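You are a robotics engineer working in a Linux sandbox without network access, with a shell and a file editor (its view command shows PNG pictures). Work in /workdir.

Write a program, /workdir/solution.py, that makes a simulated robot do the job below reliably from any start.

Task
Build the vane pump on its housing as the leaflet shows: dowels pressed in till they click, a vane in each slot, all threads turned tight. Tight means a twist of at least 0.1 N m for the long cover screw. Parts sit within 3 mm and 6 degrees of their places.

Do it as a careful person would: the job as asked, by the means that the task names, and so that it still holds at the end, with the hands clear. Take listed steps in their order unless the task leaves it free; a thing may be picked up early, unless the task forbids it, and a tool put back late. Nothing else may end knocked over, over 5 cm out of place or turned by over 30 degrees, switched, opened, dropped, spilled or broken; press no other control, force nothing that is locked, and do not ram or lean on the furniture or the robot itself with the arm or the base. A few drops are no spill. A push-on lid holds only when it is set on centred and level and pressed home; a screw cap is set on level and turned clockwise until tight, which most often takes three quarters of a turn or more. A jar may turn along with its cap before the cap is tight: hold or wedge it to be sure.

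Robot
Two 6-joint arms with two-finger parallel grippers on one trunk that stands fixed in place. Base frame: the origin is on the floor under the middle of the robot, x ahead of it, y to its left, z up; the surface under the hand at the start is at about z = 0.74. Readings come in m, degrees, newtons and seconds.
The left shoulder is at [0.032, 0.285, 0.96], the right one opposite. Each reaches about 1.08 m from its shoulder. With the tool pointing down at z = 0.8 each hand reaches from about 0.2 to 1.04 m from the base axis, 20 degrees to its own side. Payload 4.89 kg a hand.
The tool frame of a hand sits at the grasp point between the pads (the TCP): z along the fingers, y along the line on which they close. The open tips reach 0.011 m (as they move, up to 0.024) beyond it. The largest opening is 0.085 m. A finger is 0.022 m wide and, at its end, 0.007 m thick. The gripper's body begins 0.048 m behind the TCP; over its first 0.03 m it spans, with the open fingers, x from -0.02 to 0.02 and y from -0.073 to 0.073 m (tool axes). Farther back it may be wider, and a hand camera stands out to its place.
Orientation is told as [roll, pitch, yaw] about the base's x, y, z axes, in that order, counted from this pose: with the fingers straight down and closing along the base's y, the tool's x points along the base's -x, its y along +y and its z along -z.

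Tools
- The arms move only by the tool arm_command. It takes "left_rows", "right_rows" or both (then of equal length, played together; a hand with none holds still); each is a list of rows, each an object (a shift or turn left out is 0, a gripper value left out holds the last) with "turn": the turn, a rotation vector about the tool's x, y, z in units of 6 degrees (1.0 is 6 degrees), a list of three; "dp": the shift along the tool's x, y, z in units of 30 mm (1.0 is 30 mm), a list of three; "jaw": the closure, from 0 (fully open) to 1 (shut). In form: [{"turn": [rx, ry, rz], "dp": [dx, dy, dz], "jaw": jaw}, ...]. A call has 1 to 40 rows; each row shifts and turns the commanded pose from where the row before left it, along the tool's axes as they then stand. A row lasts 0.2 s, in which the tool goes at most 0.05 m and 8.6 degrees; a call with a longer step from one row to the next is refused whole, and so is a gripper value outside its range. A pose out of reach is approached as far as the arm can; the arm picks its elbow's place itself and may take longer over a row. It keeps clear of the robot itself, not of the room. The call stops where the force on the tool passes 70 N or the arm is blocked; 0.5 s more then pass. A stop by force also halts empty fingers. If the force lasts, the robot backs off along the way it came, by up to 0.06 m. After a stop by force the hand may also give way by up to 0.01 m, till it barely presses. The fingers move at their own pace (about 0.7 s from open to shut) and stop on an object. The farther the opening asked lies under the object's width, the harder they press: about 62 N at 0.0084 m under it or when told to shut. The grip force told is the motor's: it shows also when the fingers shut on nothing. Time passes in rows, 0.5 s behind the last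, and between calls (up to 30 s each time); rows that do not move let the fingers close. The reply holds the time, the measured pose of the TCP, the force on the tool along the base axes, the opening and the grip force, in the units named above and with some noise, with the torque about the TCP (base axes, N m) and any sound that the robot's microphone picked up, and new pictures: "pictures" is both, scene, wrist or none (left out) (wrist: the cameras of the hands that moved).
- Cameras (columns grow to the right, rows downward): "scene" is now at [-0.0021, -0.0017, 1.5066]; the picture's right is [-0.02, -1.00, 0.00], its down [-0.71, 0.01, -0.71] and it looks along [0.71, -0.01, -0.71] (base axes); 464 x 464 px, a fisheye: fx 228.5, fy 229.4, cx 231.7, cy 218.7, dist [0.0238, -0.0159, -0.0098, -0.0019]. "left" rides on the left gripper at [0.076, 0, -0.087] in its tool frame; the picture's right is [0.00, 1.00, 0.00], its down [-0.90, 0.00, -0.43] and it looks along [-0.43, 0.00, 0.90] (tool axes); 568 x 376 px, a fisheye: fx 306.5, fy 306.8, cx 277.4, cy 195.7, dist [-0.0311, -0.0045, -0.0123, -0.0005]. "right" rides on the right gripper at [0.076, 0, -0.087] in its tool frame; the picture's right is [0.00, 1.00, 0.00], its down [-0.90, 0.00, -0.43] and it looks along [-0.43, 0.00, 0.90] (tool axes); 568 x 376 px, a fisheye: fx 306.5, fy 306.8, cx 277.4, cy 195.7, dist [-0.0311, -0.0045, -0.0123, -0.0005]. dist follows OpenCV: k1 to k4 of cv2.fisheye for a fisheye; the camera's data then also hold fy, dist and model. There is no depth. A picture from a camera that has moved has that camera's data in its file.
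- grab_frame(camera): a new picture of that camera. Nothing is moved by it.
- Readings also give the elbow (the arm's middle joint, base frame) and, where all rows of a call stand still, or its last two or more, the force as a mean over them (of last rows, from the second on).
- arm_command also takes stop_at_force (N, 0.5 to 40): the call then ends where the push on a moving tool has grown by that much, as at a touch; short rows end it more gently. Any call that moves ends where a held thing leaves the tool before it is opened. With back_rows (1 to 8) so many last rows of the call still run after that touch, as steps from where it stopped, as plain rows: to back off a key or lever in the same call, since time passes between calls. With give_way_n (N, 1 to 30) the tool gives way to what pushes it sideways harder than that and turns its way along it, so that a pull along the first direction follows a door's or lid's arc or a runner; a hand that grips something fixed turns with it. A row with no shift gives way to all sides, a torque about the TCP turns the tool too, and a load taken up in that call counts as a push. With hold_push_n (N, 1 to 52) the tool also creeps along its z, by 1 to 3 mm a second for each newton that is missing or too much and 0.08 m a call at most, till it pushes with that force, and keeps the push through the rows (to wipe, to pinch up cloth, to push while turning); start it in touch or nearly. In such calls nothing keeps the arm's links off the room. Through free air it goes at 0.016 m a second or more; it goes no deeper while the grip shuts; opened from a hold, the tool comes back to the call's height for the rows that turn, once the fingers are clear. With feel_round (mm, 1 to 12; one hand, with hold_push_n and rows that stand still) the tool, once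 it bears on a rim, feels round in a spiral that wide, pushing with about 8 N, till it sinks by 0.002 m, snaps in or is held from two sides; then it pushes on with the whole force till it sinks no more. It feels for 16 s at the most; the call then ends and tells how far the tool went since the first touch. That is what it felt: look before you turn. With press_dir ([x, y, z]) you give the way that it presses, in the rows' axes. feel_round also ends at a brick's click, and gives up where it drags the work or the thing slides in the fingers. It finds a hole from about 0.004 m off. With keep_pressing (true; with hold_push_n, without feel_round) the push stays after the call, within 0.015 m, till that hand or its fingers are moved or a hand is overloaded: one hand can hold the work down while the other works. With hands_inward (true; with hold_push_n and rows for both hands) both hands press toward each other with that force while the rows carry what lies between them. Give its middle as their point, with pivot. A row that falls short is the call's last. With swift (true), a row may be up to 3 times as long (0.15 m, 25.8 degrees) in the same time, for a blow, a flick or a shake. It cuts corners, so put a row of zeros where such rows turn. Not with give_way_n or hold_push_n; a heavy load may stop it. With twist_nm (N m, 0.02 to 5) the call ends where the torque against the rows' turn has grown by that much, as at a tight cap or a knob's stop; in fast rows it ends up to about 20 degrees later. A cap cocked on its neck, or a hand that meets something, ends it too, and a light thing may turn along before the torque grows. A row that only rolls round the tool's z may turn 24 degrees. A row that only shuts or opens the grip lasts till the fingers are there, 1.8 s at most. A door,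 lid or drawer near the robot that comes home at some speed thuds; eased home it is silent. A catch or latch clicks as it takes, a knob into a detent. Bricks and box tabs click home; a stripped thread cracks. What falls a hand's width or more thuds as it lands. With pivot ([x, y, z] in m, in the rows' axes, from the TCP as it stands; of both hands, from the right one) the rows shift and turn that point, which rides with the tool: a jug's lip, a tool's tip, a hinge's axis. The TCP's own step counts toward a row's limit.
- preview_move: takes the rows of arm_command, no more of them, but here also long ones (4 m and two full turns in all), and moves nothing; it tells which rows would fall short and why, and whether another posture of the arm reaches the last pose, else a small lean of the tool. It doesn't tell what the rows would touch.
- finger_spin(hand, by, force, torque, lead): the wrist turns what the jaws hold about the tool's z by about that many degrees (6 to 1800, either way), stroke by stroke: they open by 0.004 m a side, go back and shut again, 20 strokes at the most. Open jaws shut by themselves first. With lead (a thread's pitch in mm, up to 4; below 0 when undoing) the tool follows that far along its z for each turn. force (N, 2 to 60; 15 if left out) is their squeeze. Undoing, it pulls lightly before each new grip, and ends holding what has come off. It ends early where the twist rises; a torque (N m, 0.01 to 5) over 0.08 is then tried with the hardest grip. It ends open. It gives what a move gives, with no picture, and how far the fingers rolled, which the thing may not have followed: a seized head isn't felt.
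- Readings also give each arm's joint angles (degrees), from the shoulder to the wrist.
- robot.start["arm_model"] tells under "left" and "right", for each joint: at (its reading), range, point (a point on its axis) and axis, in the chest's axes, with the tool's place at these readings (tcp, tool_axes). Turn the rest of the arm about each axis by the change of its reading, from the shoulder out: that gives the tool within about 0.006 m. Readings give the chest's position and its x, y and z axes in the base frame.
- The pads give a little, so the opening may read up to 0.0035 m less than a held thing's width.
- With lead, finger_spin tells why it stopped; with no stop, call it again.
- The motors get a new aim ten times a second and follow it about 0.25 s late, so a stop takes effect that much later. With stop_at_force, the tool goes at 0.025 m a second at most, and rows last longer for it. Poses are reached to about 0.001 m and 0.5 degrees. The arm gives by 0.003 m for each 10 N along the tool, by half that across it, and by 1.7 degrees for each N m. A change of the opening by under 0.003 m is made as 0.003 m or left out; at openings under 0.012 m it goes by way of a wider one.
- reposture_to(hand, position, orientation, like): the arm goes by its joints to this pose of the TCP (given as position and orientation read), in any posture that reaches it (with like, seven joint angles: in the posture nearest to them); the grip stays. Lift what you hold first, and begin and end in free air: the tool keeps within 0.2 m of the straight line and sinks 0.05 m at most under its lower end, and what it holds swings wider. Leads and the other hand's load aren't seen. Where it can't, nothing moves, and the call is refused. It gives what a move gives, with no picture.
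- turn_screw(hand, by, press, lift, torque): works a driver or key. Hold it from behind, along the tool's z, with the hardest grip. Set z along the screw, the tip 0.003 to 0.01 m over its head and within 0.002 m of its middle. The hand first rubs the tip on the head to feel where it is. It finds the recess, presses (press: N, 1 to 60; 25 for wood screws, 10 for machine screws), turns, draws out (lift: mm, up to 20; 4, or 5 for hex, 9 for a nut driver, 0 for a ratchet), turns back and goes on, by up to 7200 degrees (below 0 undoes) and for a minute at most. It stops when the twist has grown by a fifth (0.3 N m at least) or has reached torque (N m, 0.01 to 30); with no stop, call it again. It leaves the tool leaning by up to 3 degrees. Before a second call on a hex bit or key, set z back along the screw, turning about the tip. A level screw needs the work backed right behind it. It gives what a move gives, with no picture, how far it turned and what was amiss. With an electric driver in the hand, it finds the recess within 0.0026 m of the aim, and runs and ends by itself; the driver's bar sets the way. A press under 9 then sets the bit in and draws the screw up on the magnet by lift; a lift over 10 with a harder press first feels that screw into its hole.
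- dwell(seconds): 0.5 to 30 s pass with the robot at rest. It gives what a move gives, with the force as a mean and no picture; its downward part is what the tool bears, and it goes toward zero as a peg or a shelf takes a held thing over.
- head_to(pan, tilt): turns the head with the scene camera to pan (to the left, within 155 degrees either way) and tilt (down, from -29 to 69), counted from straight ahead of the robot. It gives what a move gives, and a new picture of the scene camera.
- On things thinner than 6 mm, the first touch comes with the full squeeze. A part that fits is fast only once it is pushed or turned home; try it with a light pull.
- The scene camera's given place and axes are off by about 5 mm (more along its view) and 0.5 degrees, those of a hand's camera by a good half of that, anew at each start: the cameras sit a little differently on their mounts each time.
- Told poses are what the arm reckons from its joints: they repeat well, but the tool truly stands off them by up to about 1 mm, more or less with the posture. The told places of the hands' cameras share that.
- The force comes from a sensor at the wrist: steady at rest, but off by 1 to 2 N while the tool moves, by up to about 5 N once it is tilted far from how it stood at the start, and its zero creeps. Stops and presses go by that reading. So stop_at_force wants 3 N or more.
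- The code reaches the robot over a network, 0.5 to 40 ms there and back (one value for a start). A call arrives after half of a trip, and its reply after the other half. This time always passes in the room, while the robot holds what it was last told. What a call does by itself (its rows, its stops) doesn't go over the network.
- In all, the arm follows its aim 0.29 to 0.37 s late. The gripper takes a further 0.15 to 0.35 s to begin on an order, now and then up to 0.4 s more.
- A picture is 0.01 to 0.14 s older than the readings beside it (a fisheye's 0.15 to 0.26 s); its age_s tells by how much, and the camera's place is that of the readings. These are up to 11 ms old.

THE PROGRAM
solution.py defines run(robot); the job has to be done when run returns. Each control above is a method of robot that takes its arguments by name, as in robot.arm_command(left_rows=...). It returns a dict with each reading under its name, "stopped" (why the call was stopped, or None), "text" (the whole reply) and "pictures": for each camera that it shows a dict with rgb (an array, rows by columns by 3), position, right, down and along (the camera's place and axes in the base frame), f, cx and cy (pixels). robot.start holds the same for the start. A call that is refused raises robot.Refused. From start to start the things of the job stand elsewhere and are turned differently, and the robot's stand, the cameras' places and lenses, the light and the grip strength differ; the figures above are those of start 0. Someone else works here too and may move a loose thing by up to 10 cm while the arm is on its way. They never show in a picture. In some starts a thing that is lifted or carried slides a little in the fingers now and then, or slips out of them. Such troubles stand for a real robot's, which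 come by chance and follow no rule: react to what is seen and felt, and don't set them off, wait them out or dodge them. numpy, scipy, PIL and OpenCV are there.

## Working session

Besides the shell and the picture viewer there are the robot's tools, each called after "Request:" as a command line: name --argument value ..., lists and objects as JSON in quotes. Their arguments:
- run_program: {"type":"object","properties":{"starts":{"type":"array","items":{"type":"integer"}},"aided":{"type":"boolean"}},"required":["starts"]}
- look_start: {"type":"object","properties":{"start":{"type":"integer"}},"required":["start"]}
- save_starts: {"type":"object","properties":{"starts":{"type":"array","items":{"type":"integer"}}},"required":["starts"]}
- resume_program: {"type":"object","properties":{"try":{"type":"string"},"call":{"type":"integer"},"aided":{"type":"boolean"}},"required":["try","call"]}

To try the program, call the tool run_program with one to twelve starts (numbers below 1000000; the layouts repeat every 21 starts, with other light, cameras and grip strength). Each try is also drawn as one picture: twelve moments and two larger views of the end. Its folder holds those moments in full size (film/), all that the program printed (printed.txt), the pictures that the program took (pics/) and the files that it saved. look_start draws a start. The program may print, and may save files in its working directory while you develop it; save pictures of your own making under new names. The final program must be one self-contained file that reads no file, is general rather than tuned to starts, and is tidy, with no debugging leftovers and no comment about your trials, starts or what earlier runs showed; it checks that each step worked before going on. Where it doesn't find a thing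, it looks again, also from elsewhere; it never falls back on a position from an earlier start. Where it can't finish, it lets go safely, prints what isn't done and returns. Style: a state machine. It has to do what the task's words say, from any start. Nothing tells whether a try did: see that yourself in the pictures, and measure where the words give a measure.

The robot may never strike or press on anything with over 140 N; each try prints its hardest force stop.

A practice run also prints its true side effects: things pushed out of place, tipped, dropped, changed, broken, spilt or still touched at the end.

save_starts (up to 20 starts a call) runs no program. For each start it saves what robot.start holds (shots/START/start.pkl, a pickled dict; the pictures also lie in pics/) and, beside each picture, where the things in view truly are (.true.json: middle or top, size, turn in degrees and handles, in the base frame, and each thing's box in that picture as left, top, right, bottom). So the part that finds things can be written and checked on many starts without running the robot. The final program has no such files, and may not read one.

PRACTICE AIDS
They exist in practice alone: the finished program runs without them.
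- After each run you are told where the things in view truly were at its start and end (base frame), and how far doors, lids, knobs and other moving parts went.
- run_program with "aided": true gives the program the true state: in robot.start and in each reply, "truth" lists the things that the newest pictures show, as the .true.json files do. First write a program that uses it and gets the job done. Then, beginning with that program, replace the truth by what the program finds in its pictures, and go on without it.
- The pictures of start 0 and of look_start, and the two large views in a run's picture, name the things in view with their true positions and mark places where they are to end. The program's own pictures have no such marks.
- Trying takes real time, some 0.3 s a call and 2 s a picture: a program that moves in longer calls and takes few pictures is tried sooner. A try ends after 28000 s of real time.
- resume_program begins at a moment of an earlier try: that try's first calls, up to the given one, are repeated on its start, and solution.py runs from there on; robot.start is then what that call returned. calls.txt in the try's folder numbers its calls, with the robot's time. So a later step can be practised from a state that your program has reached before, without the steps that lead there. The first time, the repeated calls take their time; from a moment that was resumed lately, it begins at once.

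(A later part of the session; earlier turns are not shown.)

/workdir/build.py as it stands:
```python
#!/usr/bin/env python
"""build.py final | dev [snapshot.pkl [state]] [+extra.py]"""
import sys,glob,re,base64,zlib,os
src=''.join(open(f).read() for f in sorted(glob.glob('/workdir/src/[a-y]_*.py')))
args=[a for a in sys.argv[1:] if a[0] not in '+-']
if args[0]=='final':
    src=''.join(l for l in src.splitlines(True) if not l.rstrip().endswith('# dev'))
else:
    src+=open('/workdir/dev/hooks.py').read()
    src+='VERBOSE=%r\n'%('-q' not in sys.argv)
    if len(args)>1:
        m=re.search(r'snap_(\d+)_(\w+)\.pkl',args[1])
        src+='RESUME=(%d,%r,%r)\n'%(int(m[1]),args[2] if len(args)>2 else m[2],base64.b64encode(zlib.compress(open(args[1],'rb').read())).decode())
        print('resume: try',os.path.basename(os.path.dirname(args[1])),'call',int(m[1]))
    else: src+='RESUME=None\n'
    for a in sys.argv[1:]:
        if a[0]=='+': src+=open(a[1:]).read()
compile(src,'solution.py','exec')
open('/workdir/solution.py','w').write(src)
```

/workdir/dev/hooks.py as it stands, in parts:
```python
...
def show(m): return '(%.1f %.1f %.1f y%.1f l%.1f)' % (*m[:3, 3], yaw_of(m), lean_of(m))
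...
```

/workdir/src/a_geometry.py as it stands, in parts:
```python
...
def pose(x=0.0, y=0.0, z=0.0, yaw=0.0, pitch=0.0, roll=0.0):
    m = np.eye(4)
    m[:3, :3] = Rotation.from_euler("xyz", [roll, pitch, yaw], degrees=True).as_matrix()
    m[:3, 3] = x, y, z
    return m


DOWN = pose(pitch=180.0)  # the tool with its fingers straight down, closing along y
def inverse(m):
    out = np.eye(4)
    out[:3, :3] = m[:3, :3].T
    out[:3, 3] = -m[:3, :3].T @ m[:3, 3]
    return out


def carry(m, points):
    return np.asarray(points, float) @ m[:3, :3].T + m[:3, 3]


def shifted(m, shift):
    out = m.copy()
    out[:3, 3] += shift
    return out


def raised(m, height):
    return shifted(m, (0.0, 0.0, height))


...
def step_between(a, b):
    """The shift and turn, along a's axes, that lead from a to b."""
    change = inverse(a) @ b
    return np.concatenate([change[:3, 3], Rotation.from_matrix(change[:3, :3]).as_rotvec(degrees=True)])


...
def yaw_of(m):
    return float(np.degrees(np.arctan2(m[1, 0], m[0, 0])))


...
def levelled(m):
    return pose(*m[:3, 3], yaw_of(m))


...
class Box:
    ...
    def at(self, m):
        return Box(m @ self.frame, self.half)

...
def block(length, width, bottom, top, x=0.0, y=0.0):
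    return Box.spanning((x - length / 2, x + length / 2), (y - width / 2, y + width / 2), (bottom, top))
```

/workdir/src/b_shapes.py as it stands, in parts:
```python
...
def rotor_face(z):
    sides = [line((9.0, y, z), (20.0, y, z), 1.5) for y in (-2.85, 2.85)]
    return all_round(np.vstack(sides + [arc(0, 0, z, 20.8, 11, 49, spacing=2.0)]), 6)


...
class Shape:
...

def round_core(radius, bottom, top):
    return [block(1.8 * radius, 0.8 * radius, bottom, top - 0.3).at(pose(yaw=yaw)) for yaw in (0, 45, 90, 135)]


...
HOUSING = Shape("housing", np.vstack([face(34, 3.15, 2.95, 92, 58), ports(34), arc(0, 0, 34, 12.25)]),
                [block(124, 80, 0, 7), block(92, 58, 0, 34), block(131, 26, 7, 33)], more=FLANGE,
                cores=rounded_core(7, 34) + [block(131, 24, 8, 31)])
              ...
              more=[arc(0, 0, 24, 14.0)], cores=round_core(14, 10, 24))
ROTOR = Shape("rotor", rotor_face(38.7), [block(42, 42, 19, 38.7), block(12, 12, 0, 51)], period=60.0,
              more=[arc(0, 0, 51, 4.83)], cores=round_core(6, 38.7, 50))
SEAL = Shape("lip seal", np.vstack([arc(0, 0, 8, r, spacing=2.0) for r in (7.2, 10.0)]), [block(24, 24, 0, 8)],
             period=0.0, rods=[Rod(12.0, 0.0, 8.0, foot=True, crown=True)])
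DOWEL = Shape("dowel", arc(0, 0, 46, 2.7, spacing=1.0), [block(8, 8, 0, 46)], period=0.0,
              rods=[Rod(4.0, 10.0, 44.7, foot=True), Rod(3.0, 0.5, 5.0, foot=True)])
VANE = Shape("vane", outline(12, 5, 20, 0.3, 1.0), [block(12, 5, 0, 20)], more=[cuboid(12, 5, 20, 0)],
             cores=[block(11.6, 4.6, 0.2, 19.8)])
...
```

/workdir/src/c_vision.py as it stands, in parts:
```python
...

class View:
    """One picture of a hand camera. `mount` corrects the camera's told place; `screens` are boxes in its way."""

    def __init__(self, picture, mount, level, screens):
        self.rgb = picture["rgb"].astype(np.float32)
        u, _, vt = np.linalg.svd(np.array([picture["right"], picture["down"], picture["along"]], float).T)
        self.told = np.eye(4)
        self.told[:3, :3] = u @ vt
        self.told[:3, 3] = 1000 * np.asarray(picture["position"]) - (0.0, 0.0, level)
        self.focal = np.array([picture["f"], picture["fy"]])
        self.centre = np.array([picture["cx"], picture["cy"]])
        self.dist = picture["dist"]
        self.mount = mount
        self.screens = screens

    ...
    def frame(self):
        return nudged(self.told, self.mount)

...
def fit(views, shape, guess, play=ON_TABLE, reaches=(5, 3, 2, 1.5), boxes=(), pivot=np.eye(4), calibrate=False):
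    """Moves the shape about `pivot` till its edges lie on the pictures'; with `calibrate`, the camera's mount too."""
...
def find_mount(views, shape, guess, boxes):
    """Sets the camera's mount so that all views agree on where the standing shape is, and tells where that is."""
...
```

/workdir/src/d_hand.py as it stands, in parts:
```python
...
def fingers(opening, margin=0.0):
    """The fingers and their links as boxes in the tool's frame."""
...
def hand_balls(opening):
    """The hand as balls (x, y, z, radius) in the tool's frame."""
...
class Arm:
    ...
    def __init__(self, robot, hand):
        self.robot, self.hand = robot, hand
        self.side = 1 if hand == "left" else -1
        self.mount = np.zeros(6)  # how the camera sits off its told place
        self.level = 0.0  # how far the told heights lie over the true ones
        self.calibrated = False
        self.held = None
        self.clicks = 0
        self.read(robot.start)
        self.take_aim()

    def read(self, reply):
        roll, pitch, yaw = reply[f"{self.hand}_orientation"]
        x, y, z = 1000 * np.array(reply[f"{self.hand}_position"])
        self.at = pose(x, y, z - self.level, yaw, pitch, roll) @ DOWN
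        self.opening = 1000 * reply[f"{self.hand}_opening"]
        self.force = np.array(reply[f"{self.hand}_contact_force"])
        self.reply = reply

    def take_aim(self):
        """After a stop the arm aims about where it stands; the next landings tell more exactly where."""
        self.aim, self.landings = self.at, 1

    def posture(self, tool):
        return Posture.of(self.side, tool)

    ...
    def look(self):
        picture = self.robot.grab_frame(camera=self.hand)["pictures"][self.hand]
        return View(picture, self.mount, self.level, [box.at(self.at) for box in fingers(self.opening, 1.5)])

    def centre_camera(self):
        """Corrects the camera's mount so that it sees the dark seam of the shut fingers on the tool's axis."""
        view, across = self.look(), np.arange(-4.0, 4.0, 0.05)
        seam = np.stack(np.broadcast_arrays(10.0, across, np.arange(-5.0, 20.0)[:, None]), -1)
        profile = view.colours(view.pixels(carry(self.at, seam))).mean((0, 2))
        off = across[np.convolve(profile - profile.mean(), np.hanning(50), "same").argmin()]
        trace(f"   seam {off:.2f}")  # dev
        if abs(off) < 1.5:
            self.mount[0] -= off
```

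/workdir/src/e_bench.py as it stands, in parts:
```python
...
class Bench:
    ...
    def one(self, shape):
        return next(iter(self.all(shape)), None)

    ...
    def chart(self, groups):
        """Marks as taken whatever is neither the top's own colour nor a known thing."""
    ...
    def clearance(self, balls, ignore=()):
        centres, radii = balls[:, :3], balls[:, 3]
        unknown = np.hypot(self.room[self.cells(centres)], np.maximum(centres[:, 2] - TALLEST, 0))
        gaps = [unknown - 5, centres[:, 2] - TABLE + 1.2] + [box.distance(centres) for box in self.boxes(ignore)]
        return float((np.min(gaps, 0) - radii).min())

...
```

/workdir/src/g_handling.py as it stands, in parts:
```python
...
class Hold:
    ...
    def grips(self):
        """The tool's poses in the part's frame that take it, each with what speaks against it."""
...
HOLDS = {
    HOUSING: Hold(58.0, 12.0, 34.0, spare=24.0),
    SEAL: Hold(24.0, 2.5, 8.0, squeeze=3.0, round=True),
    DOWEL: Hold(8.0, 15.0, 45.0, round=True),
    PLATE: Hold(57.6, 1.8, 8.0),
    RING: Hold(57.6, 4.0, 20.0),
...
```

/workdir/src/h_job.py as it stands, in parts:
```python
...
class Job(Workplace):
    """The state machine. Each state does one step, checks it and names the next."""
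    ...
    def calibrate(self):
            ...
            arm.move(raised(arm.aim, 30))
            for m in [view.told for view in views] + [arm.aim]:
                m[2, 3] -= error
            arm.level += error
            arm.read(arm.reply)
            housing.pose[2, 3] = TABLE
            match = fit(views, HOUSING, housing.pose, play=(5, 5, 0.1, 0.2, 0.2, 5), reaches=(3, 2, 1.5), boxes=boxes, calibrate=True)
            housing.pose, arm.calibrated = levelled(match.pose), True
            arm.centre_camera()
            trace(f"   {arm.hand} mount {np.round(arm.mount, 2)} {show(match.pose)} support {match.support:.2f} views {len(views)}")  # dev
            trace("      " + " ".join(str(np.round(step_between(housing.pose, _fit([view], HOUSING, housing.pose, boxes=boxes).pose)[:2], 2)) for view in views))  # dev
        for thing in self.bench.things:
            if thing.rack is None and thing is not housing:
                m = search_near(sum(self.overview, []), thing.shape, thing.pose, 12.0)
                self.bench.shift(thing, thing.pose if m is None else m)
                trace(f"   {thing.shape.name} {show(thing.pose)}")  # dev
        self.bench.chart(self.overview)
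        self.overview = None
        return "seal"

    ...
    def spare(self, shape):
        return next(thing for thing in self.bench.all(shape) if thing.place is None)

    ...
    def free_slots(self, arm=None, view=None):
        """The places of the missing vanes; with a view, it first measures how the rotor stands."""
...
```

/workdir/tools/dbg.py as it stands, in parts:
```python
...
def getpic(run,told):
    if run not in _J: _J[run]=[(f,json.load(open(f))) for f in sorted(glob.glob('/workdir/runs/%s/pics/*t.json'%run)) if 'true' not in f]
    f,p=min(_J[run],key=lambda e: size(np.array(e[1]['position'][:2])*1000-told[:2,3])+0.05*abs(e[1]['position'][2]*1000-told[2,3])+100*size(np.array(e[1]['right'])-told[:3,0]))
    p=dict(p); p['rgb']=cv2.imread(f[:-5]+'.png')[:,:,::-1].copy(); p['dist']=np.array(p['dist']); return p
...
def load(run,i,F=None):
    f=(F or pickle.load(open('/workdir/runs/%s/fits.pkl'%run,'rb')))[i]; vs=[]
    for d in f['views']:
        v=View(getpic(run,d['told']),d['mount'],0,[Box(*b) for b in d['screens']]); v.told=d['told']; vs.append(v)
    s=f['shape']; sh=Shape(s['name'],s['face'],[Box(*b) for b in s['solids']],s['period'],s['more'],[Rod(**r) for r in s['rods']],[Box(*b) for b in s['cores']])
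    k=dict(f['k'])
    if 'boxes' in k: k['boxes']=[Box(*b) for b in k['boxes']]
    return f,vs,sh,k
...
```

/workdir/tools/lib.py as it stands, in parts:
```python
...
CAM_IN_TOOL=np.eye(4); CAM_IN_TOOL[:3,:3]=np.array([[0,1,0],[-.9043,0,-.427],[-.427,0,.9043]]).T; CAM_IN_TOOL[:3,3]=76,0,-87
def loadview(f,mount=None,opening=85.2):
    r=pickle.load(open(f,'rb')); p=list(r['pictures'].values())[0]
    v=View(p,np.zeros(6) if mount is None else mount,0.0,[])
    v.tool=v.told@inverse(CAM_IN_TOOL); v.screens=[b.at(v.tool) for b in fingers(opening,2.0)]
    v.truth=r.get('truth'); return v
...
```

```bash
cd /workdir/tools; cat > t9.py <<'E'
from dbg import *
R='022_start0'
F=pickle.load(open('/workdir/runs/%s/fits.pkl'%R,'rb'))
def at_of(v): return v.screens[-1].frame@inverse(fingers(10)[-1].frame)
cal=[i for i,f in enumerate(F) if f['k'].get('calibrate')]
for mode in ('told','at'):
  for i in cal[1::2]:
    f,vs,sh,k=load(R,i,F); mount=np.zeros(6)
    for v in vs:
        v.mount=mount
        if mode=='at': v.told=shifted(at_of(v)@CAM_IN_TOOL,(0,0,0.33 if i==cal[-1] else 0))
    g=levelled(f['guess']); m=find_mount(vs,HOUSING,g,k['boxes'])
    r=np.array([step_between(m.pose,fit([v],HOUSING,m.pose,boxes=k['boxes']).pose)[:2] for v in vs])
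    print(mode,np.round(mount,2),show(m.pose),round(m.support,2),'rms',np.round(r.std(0),2))
  for i,f in enumerate(F):
    if i>cal[-1] and f['shape']['name'] in('housing','stack','port plate','cam ring'):
        f,vs,sh,k=load(R,i,F); v=vs[0]; v.mount=mount
        if mode=='at': v.told=at_of(v)@CAM_IN_TOOL
        m=fit(vs,sh,f['guess'],**k)
        if 'pivot' in k: print('     hand',sh.name,np.round(step_between(f['guess']@k['pivot'],m.pose@k['pivot']),2))
        elif sh.name in('housing','stack'): print('  ',f['call'],show(m.pose),np.round(m.pose[:2,3],2),round(yaw_of(at_of(v)@DOWN)))
E
python t9.py
```

```text
told [ 0.94 -0.95  3.32 -0.31 -0.2   0.09] (702.2 -122.2 740.0 y-30.0 l0.2) 0.79 rms [0.14 0.1 ]
told [ 2.47  0.37 -3.64  0.24  0.36  0.29] (702.5 -122.0 740.0 y-29.9 l0.1) 0.81 rms [0.14 0.12]
   93 (702.8 -121.9 739.9 y-29.9 l0.0) [ 702.82 -121.87] -30
   124 (702.9 -121.4 740.0 y-29.9 l0.0) [ 702.85 -121.43] -35
   157 (702.5 -121.8 740.0 y-29.9 l0.0) [ 702.49 -121.85] -35
   189 (703.0 -121.6 740.0 y-29.8 l0.0) [ 702.99 -121.62] -30
     hand port plate [-0.37 -0.31 -0.09 -0.08  0.14  0.17]
     hand port plate [-0.13 -0.36 -0.02 -0.05  0.18  0.2 ]
   205 (702.7 -121.7 740.0 y-29.7 l0.0) [ 702.74 -121.73] -30
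     hand cam ring [-0.33 -0.36 -0.22  0.01 -0.24  0.09]
     hand cam ring [-0.37 -0.44 -0.27 -0.   -0.35  0.11]
   221 (703.0 -121.6 740.1 y-29.9 l0.0) [ 703.01 -121.64] -10
   233 (702.9 -121.8 740.2 y-29.9 l0.0) [ 702.89 -121.79] -10
   245 (703.1 -121.9 740.1 y-29.9 l0.0) [ 703.07 -121.89] -29
   262 (703.0 -122.0 740.1 y-29.8 l0.0) [ 702.98 -122.04] -89
at [ 0.71  0.01  2.84 -0.28 -0.12 -0.02] (703.0 -121.5 740.0 y-29.8 l0.1) 0.79 rms [0.13 0.07]
at [ 2.78 -0.28 -3.28  0.    0.28  0.19] (703.5 -121.5 740.0 y-29.8 l0.1) 0.8 rms [0.24 0.11]
   93 (703.5 -121.6 739.9 y-29.8 l0.0) [ 703.46 -121.6 ] -30
   124 (703.7 -121.1 740.1 y-29.8 l0.0) [ 703.71 -121.09] -35
   157 (703.3 -121.6 739.9 y-29.8 l0.0) [ 703.27 -121.55] -35
   189 (703.6 -121.3 740.0 y-29.7 l0.0) [ 703.64 -121.27] -30
     hand port plate [-0.39  0.13 -0.18 -0.11 -0.    0.03]
     hand port plate [-0.41  0.16 -0.14 -0.09 -0.01  0.1 ]
   205 (703.7 -121.3 740.0 y-29.7 l0.0) [ 703.69 -121.34] -30
     hand cam ring [-0.54  0.21 -0.3   0.   -0.48  0.06]
     hand cam ring [-0.56  0.12 -0.28  0.   -0.5   0.02]
   221 (703.8 -121.2 740.1 y-29.6 l0.0) [ 703.75 -121.21] -10
   233 (703.7 -121.6 740.2 y-29.7 l0.0) [ 703.73 -121.57] -10
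   245 (703.9 -121.5 740.1 y-29.8 l0.0) [ 703.93 -121.46] -29
   262 (703.9 -121.2 740.0 y-29.8 l0.0) [ 703.87 -121.2 ] -89
```

```bash
cd /workdir; python - <<'E'
p='src/c_vision.py'; s=open(p).read()
a=s.index("class View:"); b=s.index("        self.focal =")
s=s[:a]+'''def told_place(picture):
    u, _, vt = np.linalg.svd(np.array([picture["right"], picture["down"], picture["along"]], float).T)
    m = pose(*1000 * np.asarray(picture["position"]))
    m[:3, :3] = u @ vt
    return m


class View:
    """One picture of a hand camera. `mount` corrects the camera's told place; `screens` are boxes in its way."""

    def __init__(self, picture, told, mount, screens):
        self.rgb = picture["rgb"].astype(np.float32)
        self.told = told
'''+s[b:]
open(p,'w').write(s)
p='src/d_hand.py'; s=open(p).read()
s=s[:s.index("\n    def centre_camera")]
s=s.replace("return View(picture, self.mount, self.level, [","return View(picture, self.at @ self.camera, self.mount, [")
s=s.replace('''        self.read(robot.start)
        self.take_aim()
''','''        self.read(robot.start)
        self.take_aim()
        self.camera = inverse(self.at) @ told_place(robot.start["pictures"][hand])
''')
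open(p,'w').write(s)
p='src/h_job.py'; s=open(p).read()
s=s.replace("            arm.centre_camera()\n","")
open(p,'w').write(s)
p='tools/dbg.py'; s=open(p).read()
s=s.replace("v=View(getpic(run,d['told']),d['mount'],0,[Box(*b) for b in d['screens']]); v.told=d['told'];","v=View(getpic(run,d['told']),d['told'],d['mount'],[Box(*b) for b in d['screens']]);")
open(p,'w').write(s)
p='tools/lib.py'; s=open(p).read()
s=s.replace("v=View(p,np.zeros(6) if mount is None else mount,0.0,[])","v=View(p,told_place(p),np.zeros(6) if mount is None else mount,[])")
s+='''
def loadjob(f):
    G=globals(); SH={v.name:v for v in G.values() if isinstance(v,Shape)}
    class U(pickle.Unpickler):
        def persistent_load(s,p): return {"S":lambda:SH[p[1:]],"R":lambda:None,"C":lambda:G[p[1:]],"D":lambda:None}[p[0]]()
    j=Job.__new__(Job); j.__dict__.update(U(open(f,'rb')).load()); return j
'''
open(p,'w').write(s)
E
cd tools; cat > t9.py <<'E'
from lib import *
j=loadjob('/workdir/runs/022_start0/snap_0271_vane.pkl')
v=j.spare(VANE); h=j.bench.one(HOUSING); print(show(v.pose))
hold=HOLDS[VANE]
for arm in j.arms:
  for grip,cost in hold.grips():
    if cost>14 or cost%2: continue
    take=v.pose@grip; P=arm.posture(take)
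    def cl(tool,op,ign):
        P=arm.posture(tool); hb=hand_balls(op)
        return round(j.bench.clearance(P.balls,ign),1), round(j.bench.clearance(np.c_[carry(tool,hb[:,:3]),hb[:,3]],ign),1)
    print(arm.hand,cost,round(P.stretch),round(P.twist),cl(take,16,[v]),[ (arm.posture(h.pose@raised(s,10)@grip).possible,cl(h.pose@raised(s,10)@grip,11,[v])[1]) for s in j.free_slots()])
E
python t9.py
```

```text
(838.5 -159.8 744.0 y-180.0 l0.0)
left 0 861 -151 (-11.9, -11.0) [(True, -0.5), (True, -0.5), (True, 1.2), (True, 0.1)]
left 6 885 -152 (0.3, -2.0) [(True, -1.4), (True, -1.4), (True, 0.8), (True, 0.2)]
left 6 839 -150 (-19.9, -20.0) [(True, -0.5), (True, -0.5), (True, 1.2), (True, 0.2)]
left 10 901 -153 (12.3, 2.0) [(True, -1.5), (True, -1.5), (True, 0.4), (True, 0.3)]
left 10 824 -150 (-20.0, -22.0) [(True, -0.4), (True, -0.4), (True, -1.9), (True, 0.3)]
left 14 918 -154 (17.0, 3.4) [(True, -1.5), (True, -1.5), (True, -0.0), (True, -0.0)]
left 14 811 -150 (-15.0, -27.0) [(True, -0.2), (True, -0.2), (True, -17.0), (False, -2.0)]
left 0 861 29 (-11.9, -11.0) [(True, -0.5), (True, -0.5), (True, -25.0), (False, -10.0)]
left 6 839 30 (-19.9, -20.0) [(True, -0.5), (True, -0.5), (True, -35.0), (False, -15.0)]
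left 6 885 28 (0.3, -2.0) [(True, -1.4), (True, -1.4), (True, -13.0), (False, -3.0)]
left 10 824 30 (-20.0, -22.0) [(True, -0.4), (True, -0.4), (True, -35.0), (False, -20.0)]
left 10 901 27 (12.3, 2.0) [(True, -1.5), (True, -1.5), (True, -3.0), (False, 0.3)]
left 14 811 30 (-15.0, -27.0) [(True, -0.2), (True, -0.2), (True, -35.0), (False, -24.0)]
left 14 918 26 (17.0, 0.0) [(True, -1.5), (True, -1.5), (True, -0.0), (False, -0.0)]
right 0 710 171 (-51.5, -11.0) [(True, -0.5), (True, -0.5), (True, 1.2), (True, 0.1)]
right 6 738 171 (-41.4, -2.0) [(True, -1.4), (True, -1.4), (True, 0.8), (True, 0.2)]
right 6 683 171 (-55.0, -20.0) [(True, -0.5), (True, -0.5), (True, 1.2), (True, 0.2)]
right 10 757 172 (-36.4, 2.0) [(True, -1.5), (True, -1.5), (True, 0.4), (True, 0.3)]
right 10 666 171 (-50.0, -22.0) [(True, -0.4), (True, -0.4), (True, -1.9), (True, 0.3)]
right 14 776 172 (-32.8, 3.4) [(True, -1.5), (True, -1.5), (True, -0.0), (True, -0.0)]
right 14 649 170 (-37.0, -27.0) [(True, -0.2), (True, -0.2), (True, -17.0), (True, -2.0)]
right 0 710 -9 (-51.5, -11.0) [(True, -0.5), (True, -0.5), (True, -25.0), (True, -10.0)]
right 6 683 -9 (-55.0, -20.0) [(True, -0.5), (True, -0.5), (True, -35.0), (True, -15.0)]
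right 6 738 -9 (-41.4, -2.0) [(True, -1.4), (True, -1.4), (True, -13.0), (True, -3.0)]
right 10 666 -9 (-50.0, -22.0) [(True, -0.4), (True, -0.4), (True, -35.0), (True, -20.0)]
right 10 757 -8 (-36.4, 2.0) [(True, -1.5), (True, -1.5), (True, -3.0), (True, 0.3)]
right 14 649 -10 (-37.0, -27.0) [(False, -0.2), (True, -0.2), (True, -35.0), (True, -24.0)]
right 14 776 -8 (-32.8, 0.0) [(True, -1.5), (True, -1.5), (True, -0.0), (True, -0.0)]
```

```bash
cd /workdir; python - <<'E'
p='src/b_shapes.py'; s=open(p).read()
s=s.replace('''ROTOR = Shape("rotor", rotor_face(38.7), [block(42, 42, 19, 38.7), block(12, 12, 0, 51)], period=60.0,
              more''','''ROTOR = Shape("rotor", rotor_face(38.7), [block(42, 42, 19, 38.7)] + round_solid(6, 0, 51), period=60.0,
              more''')
s=s.replace('''def round_core(''','''def round_solid(radius, bottom, top):
    return [block(2 * radius, 1.16 * radius, bottom, top).at(pose(yaw=yaw)) for yaw in (0, 60, 120)]


def round_core(''')
s=s.replace("[block(8, 8, 0, 46)], period=0.0","round_solid(4, 0, 46), period=0.0")
open(p,'w').write(s)
p='src/h_job.py'; s=open(p).read()
s=s.replace('''        self.bench.chart(self.overview)
        self.overview = None''','''        self.overview = None''')
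open(p,'w').write(s)
E
./build.py dev -q
```

```text
(no output)
```

Request:
run_program --starts '[0,1,2,3]'

```text
start 0: the program ran to its end; ended at 493 s after 248 calls; force stops 0; side effects: vp plate is still touched; picture: runs/023_start0/film.png
truly, at the start (base frame, m): vane pump housing middle [0.76, -0.256, 0.757], turned -158.0 degrees; lip seal middle [0.979, 0.449, 0.744], turned 163.0 degrees; bronze port plate middle [0.737, 0.361, 0.744], turned -107.0 degrees; cam ring middle [0.747, -0.01, 0.75], turned -33.0 degrees; slotted rotor middle [0.715, 0.138, 0.765], turned 98.0 degrees; carbon vane middle [0.84, -0.08, 0.754], turned 0.0 degrees; carbon vane middle [0.84, -0.12, 0.754], turned 0.0 degrees; carbon vane middle [0.84, -0.16, 0.754], turned 0.0 degrees; carbon vane middle [0.88, -0.08, 0.754], turned 0.0 degrees; carbon vane middle [0.88, -0.12, 0.754], turned 0.0 degrees; carbon vane middle [0.88, -0.16, 0.754], turned 0.0 degrees; vane pump cover middle [0.838, 0.147, 0.752], turned -127.0 degrees; stepped dowel middle [0.87, 0.358, 0.776], turned -90.0 degrees; stepped dowel middle [0.87, 0.324, 0.776], turned -90.0 degrees; long cover screw middle [0.87, -0.23, 0.768], turned -90.0 degrees; long cover screw middle [0.87, -0.27, 0.768], turned -90.0 degrees
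truly, at the end (base frame, m): vane pump housing middle [0.702, -0.121, 0.757], turned 149.0 degrees; lip seal middle [0.702, -0.121, 0.776], turned 143.0 degrees; bronze port plate middle [0.702, -0.12, 0.816], turned 150.0 degrees; cam ring middle [0.747, -0.01, 0.75], turned -33.0 degrees; slotted rotor middle [0.715, 0.138, 0.765], turned 98.0 degrees; carbon vane middle [0.84, -0.08, 0.754], turned 0.0 degrees; carbon vane middle [0.84, -0.12, 0.754], turned 0.0 degrees; carbon vane middle [0.84, -0.16, 0.754], turned 0.0 degrees; carbon vane middle [0.88, -0.08, 0.754], turned 0.0 degrees; carbon vane middle [0.88, -0.12, 0.754], turned 0.0 degrees; carbon vane middle [0.88, -0.16, 0.754], turned 0.0 degrees; vane pump cover middle [0.838, 0.147, 0.752], turned -127.0 degrees; stepped dowel middle [0.681, -0.089, 0.787], turned -139.0 degrees; stepped dowel middle [0.723, -0.151, 0.787], turned -136.0 degrees; long cover screw middle [0.87, -0.23, 0.768], turned -90.0 degrees; electric cross screwdriver middle [0.85, -0.371, 0.899], turned 0.0 degrees
truly, parts that move: way bar (green end pushed in: it drives in; red: o slides from -5 (shut) to 5 (open) mm: 5 at the start, 5 to 5 on the way, 5 at the end; electric cross screwdriver shaft turns from 0 (shut) to 360 (open) degrees: 0 at the start, 0 to 0 on the way, 0 at the end
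0.8 -2.5] T [0.08, 0.03, 0.04] open 58.0
 216    settle 1 miss 0.11 [-0.02 -0.12  0.5  -0.1   0.2   0.05]
 217    over [-0.03 -0.18  8.3   0.1   0.2  -0.05] F [ 0.2 -0.6 -2.3] T [0.06, 0.04, 0.03] open 58.0
 219    over [-0.13 -0.36  8.3  -0.1   0.   -0.05] F [ 0.3 -0.3  0.1] T [0.05, 0.06, 0.02] open 58.0
 219    over [-0.13 -0.36  8.3  -0.1   0.   -0.05] F [ 0.3 -0.3  0.1] T [0.05, 0.06, 0.02] open 58.0
 222    settle 1 miss 0.34 [-0.32  0.13 -0.1  -0.    0.    0.05]
 223    over [ 0.22  0.43  8.4  -0.1  -0.    0.45] F [ 0.2 -0.1 -2.4] T [0.02, 0.04, 0.01] open 58.0
 225    over [ 0.32  0.45  8.4   0.1  -0.5   0.45] F [ 0.2  0.3 -3.3] T [-0.04, 0.03, 0.02] open 58.0
 225    over [ 0.32  0.45  8.4   0.1  -0.5   0.45] F [ 0.2  0.3 -3.3] T [-0.04, 0.03, 0.02] open 58.0
 229    settle 2 miss 0.34 [ 0.33  0.19 -0.5   0.2   0.    0.05]
 230    over [-0.38  0.04  8.5  -0.2   0.   -0.05] F [ 0.8 -0.6 -2.1] T [0.07, -0.05, 0.05] open 58.0
 232    over [-0.38  0.04  8.4  -0.2   0.   -0.05] F [ 0.  -0.1 -0.2] T [0.08, 0.0, 0.03] open 58.0
 232    over [-0.38  0.04  8.4  -0.2   0.   -0.05] F [ 0.  -0.1 -0.2] T [0.08, 0.0, 0.03] open 58.0
 236    settle 2 miss 0.33 [-0.37 -0.34  0.1  -0.3   0.2   0.05]
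 237    over [ 0.66 -0.16  8.5  -0.2   0.   -0.05] F [ 0.7 -0.4 -2.6] T [0.06, 0.11, 0.03] open 58.0
 239    over [ 0.48 -0.07  8.5   0.1  -0.1  -0.15] F [ 0.9  0.2 -0.7] T [-0.02, 0.15, 0.03] open 58.0
 239    over [ 0.48 -0.07  8.5   0.1  -0.1  -0.15] F [ 0.9  0.2 -0.7] T [-0.02, 0.15, 0.03] open 58.0
 244    settle 3 miss 0.13 [ 0.12  0.07  0.2  -0.1  -0.1  -0.35]
 245    over [-0.05  0.44  8.4   0.1  -0.1   0.35] F [ 0.3 -1.  -1.7] T [-0.04, 0.04, -0.01] open 58.0
 247    over [-0.09  0.26  8.3   0.   -0.1   0.35] F [0.7 0.5 0. ] T [-0.09, 0.07, 0.02] open 58.0
 247    over [-0.09  0.26  8.3   0.   -0.1   0.35] F [0.7 0.5 0. ] T [-0.09, 0.07, 0.02] open 58.0
Traceback (most recent call last):
  File "solution.py", line 1386, in run
    job.__init__(robot); job.run()
                         ~~~~~~~^^
  File "solution.py", line 1321, in run
    state = getattr(self, state)()
  File "solution.py", line 1275, in plate
    self.layer(PLATE, 34.0, 36.0)
    ~~~~~~~~~~^^^^^^^^^^^^^^^^^^^
  File "solution.py", line 1270, in layer
    self.lower(arm, place, entry, 0.0, 10.0)
    ~~~~~~~~~~^^^^^^^^^^^^^^^^^^^^^^^^^^^^^^
  File "solution.py", line 1215, in lower
    raise Setback(f"the {arm.held.shape.name} does not go in")
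<run_path>.Setback: the port plate does not go in

start 1: the program ran to its end; ended at 552 s after 316 calls; force stops 1, the hardest at 70 N; side effects: none; picture: runs/023_start1/film.png
truly, at the start (base frame, m): vane pump housing middle [0.714, 0.054, 0.757], turned 23.0 degrees; lip seal middle [0.947, 0.214, 0.744], turned -56.0 degrees; bronze port plate middle [0.783, 0.338, 0.744], turned 126.0 degrees; cam ring middle [0.931, 0.05, 0.75], turned -85.0 degrees; slotted rotor middle [0.822, 0.218, 0.765], turned 171.0 degrees; carbon vane middle [0.84, -0.13, 0.754], turned 0.0 degrees; carbon vane middle [0.84, -0.17, 0.754], turned 0.0 degrees; carbon vane middle [0.84, -0.21, 0.754], turned 0.0 degrees; carbon vane middle [0.88, -0.13, 0.754], turned 0.0 degrees; carbon vane middle [0.88, -0.17, 0.754], turned 0.0 degrees; carbon vane middle [0.88, -0.21, 0.754], turned 0.0 degrees; vane pump cover middle [0.747, -0.272, 0.752], turned -33.0 degrees; stepped dowel middle [0.87, 0.308, 0.776], turned -90.0 degrees; stepped dowel middle [0.87, 0.274, 0.776], turned -90.0 degrees; long cover screw middle [0.87, -0.28, 0.768], turned -90.0 degrees; long cover screw middle [0.87, -0.32, 0.768], turned -90.0 degrees
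truly, at the end (base frame, m): vane pump housing middle [0.714, 0.054, 0.757], turned 23.0 degrees; bronze port plate middle [0.715, 0.054, 0.778], turned -157.0 degrees; cam ring middle [0.714, 0.054, 0.792], turned 23.0 degrees; slotted rotor middle [0.714, 0.054, 0.788], turned 142.0 degrees; carbon vane middle [0.712, 0.038, 0.792], turned 83.0 degrees; carbon vane middle [0.702, 0.063, 0.792], turned -38.0 degrees; carbon vane middle [0.716, 0.069, 0.792], turned -98.0 degrees; vane pump cover middle [0.747, -0.272, 0.752], turned -33.0 degrees; stepped dowel middle [0.677, 0.055, 0.787], turned -131.0 degrees; stepped dowel middle [0.752, 0.053, 0.787], turned -112.0 degrees; long cover screw middle [0.87, -0.32, 0.768], turned -90.0 degrees; vane pump leaflet middle [1.137, 0.004, 0.873], turned -76.0 degrees
truly, parts that move: way bar (green end pushed in: it drives in; red: o slides from -5 (shut) to 5 (open) mm: 5 at the start, 5 to 5 on the way, 5 at the end; electric cross screwdriver shaft turns from 0 (shut) to 360 (open) degrees: 0 at the start, 0 to 0 on the way, 0 at the end
69.6 781.5 y-0.1 l0.0) put (715.9 71.2 829.5 y-97.3 l0.0)
 298       [arm_command] None stops so far: 1, the hardest at 70 N
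 299    locate vane rack (859.1 -169.9 739.9 y90.1 l0.0) moved [-0.42 -0.    0.24] sup 0.99
 300       [arm_command] None stops so far: 1, the hardest at 70 N
 301    locate vane (879.5 -170.0 744.0 y-179.3 l0.0) moved [-0.45  0.08  0.63] sup 0.68
 302       [arm_command] None stops so far: 1, the hardest at 70 N
 302    settle 0 miss 0.32 [ 0.22 -0.28  0.51 -0.2   0.1  -0.06]
 303       [arm_command] None stops so far: 1, the hardest at 70 N
 304       [arm_command] None stops so far: 1, the hardest at 70 N
 304    gripped vane opening 4.8 off [ 0.22 -0.    0.11 -0.    0.1  -0.  ] F [-0.9 -0.2 -0.3]
 305       [arm_command] None stops so far: 1, the hardest at 70 N
 306       [arm_command] None stops so far: 1, the hardest at 70 N
 307    stack [ 0.33  0.05  0.21  0.02  0.   -0.26]
 307    in hand [0. 0. 0. 0. 0. 0.] 0.00
 307    rotor [-0.04 -0.18  0.    0.    0.   -0.63]
 308       [arm_command] None stops so far: 1, the hardest at 70 N
 309    in hand [0. 0. 0. 0. 0. 0.] 0.00
 310       [arm_command] None stops so far: 1, the hardest at 70 N
 311       [arm_command] None stops so far: 1, the hardest at 70 N
 312       [arm_command] None stops so far: 1, the hardest at 70 N
 313       [arm_command] None stops so far: 1, the hardest at 70 N
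 313    settle 3 miss 0.44 [ 0.18 -0.47  0.9  -0.1  -0.1  -0.18]
 314       [arm_command] None stops so far: 1, the hardest at 70 N
 314    over [ 0.22  0.41  8.21 -0.1   0.1   0.18] F [ 0.   1.2 -0.5] T [-0.17, -0.01, 0.01] open 4.8
 314    over [ 0.22  0.41  8.21 -0.1   0.1   0.18] F [ 0.   1.2 -0.5] T [-0.17, -0.01, 0.01] open 4.8
 315       [arm_command] None stops so far: 1, the hardest at 70 N
 316       [arm_command] None stops so far: 1, the hardest at 70 N
 316 == vane  t=552 cpu=38
Traceback (most recent call last):
  File "solution.py", line 1386, in run
    job.__init__(robot); job.run()
                         ~~~~~~~^^
  File "solution.py", line 1321, in run
    state = getattr(self, state)()
  File "solution.py", line 1301, in vane
    arm, place = self.bring(vane, self.free_slots(), 20.0, lift=10.0)
                 ~~~~~~~~~~^^^^^^^^^^^^^^^^^^^^^^^^^^^^^^^^^^^^^^^^^^
  File "solution.py", line 1185, in bring
    arm, grip, goal = self.plan(thing, [raised(housing.pose @ place, lift) for place in places])
    ^^^^^^^^^^^^^^^
TypeError: cannot unpack non-iterable NoneType object

start 2: the program ran to its end; ended at 70 s after 31 calls; force stops 0; side effects: none; picture: runs/023_start2/film.png
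truly, at the start (base frame, m): vane pump housing middle [0.736, 0.171, 0.757], turned -129.0 degrees; lip seal middle [0.932, 0.435, 0.744], turned -51.0 degrees; bronze port plate middle [0.749, 0.419, 0.744], turned -26.0 degrees; cam ring middle [0.91, 0.226, 0.75], turned 51.0 degrees; slotted rotor middle [0.805, 0.308, 0.765], turned 17.0 degrees; carbon vane middle [0.84, -0.03, 0.754], turned 0.0 degrees; carbon vane middle [0.84, -0.07, 0.754], turned 0.0 degrees; carbon vane middle [0.84, -0.11, 0.754], turned 0.0 degrees; carbon vane middle [0.88, -0.03, 0.754], turned 0.0 degrees; carbon vane middle [0.88, -0.07, 0.754], turned 0.0 degrees; carbon vane middle [0.88, -0.11, 0.754], turned 0.0 degrees; vane pump cover middle [0.683, -0.135, 0.752], turned -85.0 degrees; stepped dowel middle [0.87, 0.408, 0.776], turned -90.0 degrees; stepped dowel middle [0.87, 0.374, 0.776], turned -90.0 degrees; long cover screw middle [0.87, -0.18, 0.768], turned -90.0 degrees; long cover screw middle [0.87, -0.22, 0.768], turned -90.0 degrees
truly, at the end (base frame, m): vane pump housing middle [0.736, 0.171, 0.757], turned -129.0 degrees; bronze port plate middle [0.749, 0.419, 0.744], turned -26.0 degrees; cam ring middle [0.91, 0.226, 0.75], turned 51.0 degrees; slotted rotor middle [0.805, 0.308, 0.765], turned 17.0 degrees; carbon vane middle [0.84, -0.03, 0.754], turned 0.0 degrees; carbon vane middle [0.84, -0.07, 0.754], turned 0.0 degrees; carbon vane middle [0.84, -0.11, 0.754], turned 0.0 degrees; carbon vane middle [0.88, -0.03, 0.754], turned 0.0 degrees; carbon vane middle [0.88, -0.07, 0.754], turned 0.0 degrees; vane pump cover middle [0.683, -0.135, 0.752], turned -85.0 degrees; electric cross screwdriver middle [0.85, -0.321, 0.899], turned 0.0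 degrees; way bar (green end pushed in: it drives in; red: o middle [0.85, -0.326, 0.848], slid to 0.005 (shut -0.005, open 0.005); vane pump leaflet middle [1.129, -0.005, 0.873], turned -80.0 degrees
truly, parts that move: way bar (green end pushed in: it drives in; red: o slides from -5 (shut) to 5 (open) mm: 5 at the start, 5 to 5 on the way, 5 at the end
   0 == survey  t=0 cpu=0
  27    housing: 0.42 of [0.42 0.22 0.21]
  27    lip seal: 0.64 of [0.64 0.49 0.4 ]
  27    port plate: 0.62 of [0.65 0.64 0.62]
  27    cam ring: 0.61 of [0.61 0.43 0.3 ]
  27    rotor: 0.35 of [0.35 0.15 0.09]
  27    cover: 0.79 of [0.79 0.67 0.44]
  27    dowel rack: 0.72 of [0.72 0.39 0.3 ]
  27    vane rack: 0.83 of [0.83 0.39 0.36]
  27    screw rack: 0.74 of [0.74 0.44 0.34]
  27    driver votes 8.8 at 854 -316 [0.44]
  27    housing (738.5 170.1 740.0 y51.0 l0.0)
  27    lip seal (933.2 431.1 740.0 y0.0 l0.0)
  27    port plate (751.7 417.3 740.0 y154.5 l0.0)
  27    cam ring (912.5 224.6 740.0 y49.9 l0.0)
  27    rotor (807.2 306.7 740.0 y17.1 l0.0)
  27    cover (684.8 -137.8 740.0 y95.1 l0.0)
  27    dowel rack (873.8 418.9 740.0 y90.0 l0.0)
  27    vane rack (861.0 -73.3 740.0 y90.0 l0.0)
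  27    screw rack (870.9 -202.7 740.0 y90.1 l0.0)
  27    driver in its stand (851.8 -322.7 740.0 y0.0 l0.0)
  27 == bring_housing  t=34 cpu=29
  29    locate housing (738.4 172.9 732.5 y51.1 l0.1) moved [2.17 1.79 0.12] sup 0.75
  31    locate housing (739.4 171.2 739.6 y51.0 l0.3) moved [-0.69 -1.81 -0.11] sup 0.28
Traceback (most recent call last):
  File "solution.py", line 1386, in run
    job.__init__(robot); job.run()
                         ~~~~~~~^^
  File "solution.py", line 1321, in run
    state = getattr(self, state)()
  File "solution.py", line 1103, in bring_housing
    self.take(arm, housing, grip)
    ~~~~~~~~~^^^^^^^^^^^^^^^^^^^^
  File "solution.py", line 1015, in take
    raise Setback(f"the {thing.shape.name} is not where it was")
<run_path>.Setback: the housing is not where it was

start 3: the program ran to its end; ended at 463 s after 233 calls; force stops 0; side effects: vp plate is still touched; picture: runs/023_start3/film.png
truly, at the start (base frame, m): vane pump housing middle [0.809, 0.035, 0.757], turned 125.0 degrees; lip seal middle [0.947, 0.083, 0.744], turned 124.0 degrees; bronze port plate middle [0.942, 0.229, 0.744], turned 95.0 degrees; cam ring middle [0.675, 0.291, 0.75], turned 22.0 degrees; slotted rotor middle [0.71, 0.17, 0.765], turned 32.0 degrees; carbon vane middle [0.84, -0.08, 0.754], turned 0.0 degrees; carbon vane middle [0.84, -0.12, 0.754], turned 0.0 degrees; carbon vane middle [0.84, -0.16, 0.754], turned 0.0 degrees; carbon vane middle [0.88, -0.12, 0.754], turned 0.0 degrees; carbon vane middle [0.88, -0.16, 0.754], turned 0.0 degrees; vane pump cover middle [0.685, -0.141, 0.752], turned -23.0 degrees; stepped dowel middle [0.87, 0.358, 0.776], turned -90.0 degrees; stepped dowel middle [0.87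, 0.324, 0.776], turned -90.0 degrees; long cover screw middle [0.87, -0.23, 0.768], turned -90.0 degrees; long cover screw middle [0.87, -0.27, 0.768], turned -90.0 degrees; electric cross screwdriver middle [0.85, -0.371, 0.899], turned 0.0 degrees
truly, at the end (base frame, m): vane pump housing middle [0.698, 0.002, 0.757], turned 180.0 degrees; lip seal middle [0.698, 0.002, 0.775], turned 123.0 degrees; bronze port plate middle [0.698, 0.002, 0.817], turned 180.0 degrees; cam ring middle [0.675, 0.291, 0.75], turned 22.0 degrees; slotted rotor middle [0.71, 0.17, 0.765], turned 32.0 degrees; carbon vane middle [0.84, -0.08, 0.754], turned 0.0 degrees; carbon vane middle [0.84, -0.12, 0.754], turned 0.0 degrees; carbon vane middle [0.84, -0.16, 0.754], turned 0.0 degrees; carbon vane middle [0.88, -0.08, 0.754], turned 0.0 degrees; carbon vane middle [0.88, -0.12, 0.754], turned 0.0 degrees; carbon vane middle [0.88, -0.16, 0.754], turned 0.0 degrees; vane pump cover middle [0.685, -0.141, 0.752], turned -23.0 degrees; stepped dowel middle [0.732, -0.014, 0.787], turned -121.0 degrees; stepped dowel middle [0.664, 0.018, 0.787], turned -121.0 degrees; long cover screw middle [0.87, -0.23, 0.768], turned -90.0 degrees; long cover screw middle [0.87, -0.27, 0.768], turned -90.0 degrees
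1] T [0.0, -0.09, 0.01] open 58.1
 197    settle 0 miss 0.25 [ 0.17 -0.   -0.5   0.2   0.1  -0.03]
 198    over [-0.26  0.27  8.5   0.2  -0.1   0.03] F [-1.2  0.6 -2.5] T [-0.01, -0.18, 0.03] open 58.1
 200    over [-0.16  0.27  8.5   0.2  -0.1   0.03] F [-1.3  0.   0.1] T [0.03, -0.17, 0.01] open 58.1
 200    over [-0.16  0.27  8.5   0.2  -0.1   0.03] F [-1.3  0.   0.1] T [0.03, -0.17, 0.01] open 58.1
 204    settle 2 miss 0.33 [-0.11  0.17 -0.4   0.2  -0.4  -0.03]
 205    over [-0.45 -0.33  8.7   0.2   0.4   0.03] F [-0.7  0.  -1.7] T [-0.02, -0.1, 0.0] open 58.1
 207    over [-0.06 -0.4   8.6   0.   -0.1   0.03] F [-0.9 -0.3 -0.1] T [0.09, -0.1, 0.01] open 58.1
 207    over [-0.06 -0.4   8.6   0.   -0.1   0.03] F [-0.9 -0.3 -0.1] T [0.09, -0.1, 0.01] open 58.1
 210    settle 1 miss 0.18 [ 0.31  0.14  0.4   0.1  -0.3   0.37]
 211    over [ 0.39 -0.1   8.4   0.    0.3  -0.27] F [ 0.2 -0.3 -1.2] T [0.03, -0.1, 0.03] open 58.1
 213    over [ 0.36 -0.05  8.4   0.4   0.1  -0.27] F [-0.3 -0.1 -2. ] T [0.05, -0.1, 0.0] open 58.1
 213    over [ 0.36 -0.05  8.4   0.4   0.1  -0.27] F [-0.3 -0.1 -2. ] T [0.05, -0.1, 0.0] open 58.1
 219    settle 4 miss 0.25 [ 0.27 -0.17  0.1  -0.1  -0.1  -0.23]
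 220    over [-0.4   0.31  8.6   0.3   0.    0.13] F [-0.7  0.3 -2. ] T [-0.01, -0.1, -0.02] open 58.1
 222    over [ 0.01 -0.17  8.5   0.1  -0.3   0.13] F [-1.   0.  -0.5] T [0.03, -0.1, -0.01] open 58.1
 222    over [ 0.01 -0.17  8.5   0.1  -0.3   0.13] F [-1.   0.  -0.5] T [0.03, -0.1, -0.01] open 58.1
 229    settle 5 miss 0.25 [-0.41  0.03  0.1   0.1   0.3  -0.13]
 230    over [ 0.21 -0.37  8.3   0.1  -0.3   0.13] F [-0.5 -0.1 -1.7] T [0.01, -0.07, 0.0] open 58.1
 232    over [ 0.23 -0.44  8.2  -0.1   0.2   0.13] F [-0.4 -0.1 -2.2] T [-0.02, -0.13, 0.0] open 58.1
 232    over [ 0.23 -0.44  8.2  -0.1   0.2   0.13] F [-0.4 -0.1 -2.2] T [-0.02, -0.13, 0.0] open 58.1
Traceback (most recent call last):
  File "solution.py", line 1386, in run
    job.__init__(robot); job.run()
                         ~~~~~~~^^
  File "solution.py", line 1321, in run
    state = getattr(self, state)()
  File "solution.py", line 1275, in plate
    self.layer(PLATE, 34.0, 36.0)
    ~~~~~~~~~~^^^^^^^^^^^^^^^^^^^
  File "solution.py", line 1270, in layer
    self.lower(arm, place, entry, 0.0, 10.0)
    ~~~~~~~~~~^^^^^^^^^^^^^^^^^^^^^^^^^^^^^^
  File "solution.py", line 1215, in lower
    raise Setback(f"the {arm.held.shape.name} does not go in")
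<run_path>.Setback: the port plate does not go in
```

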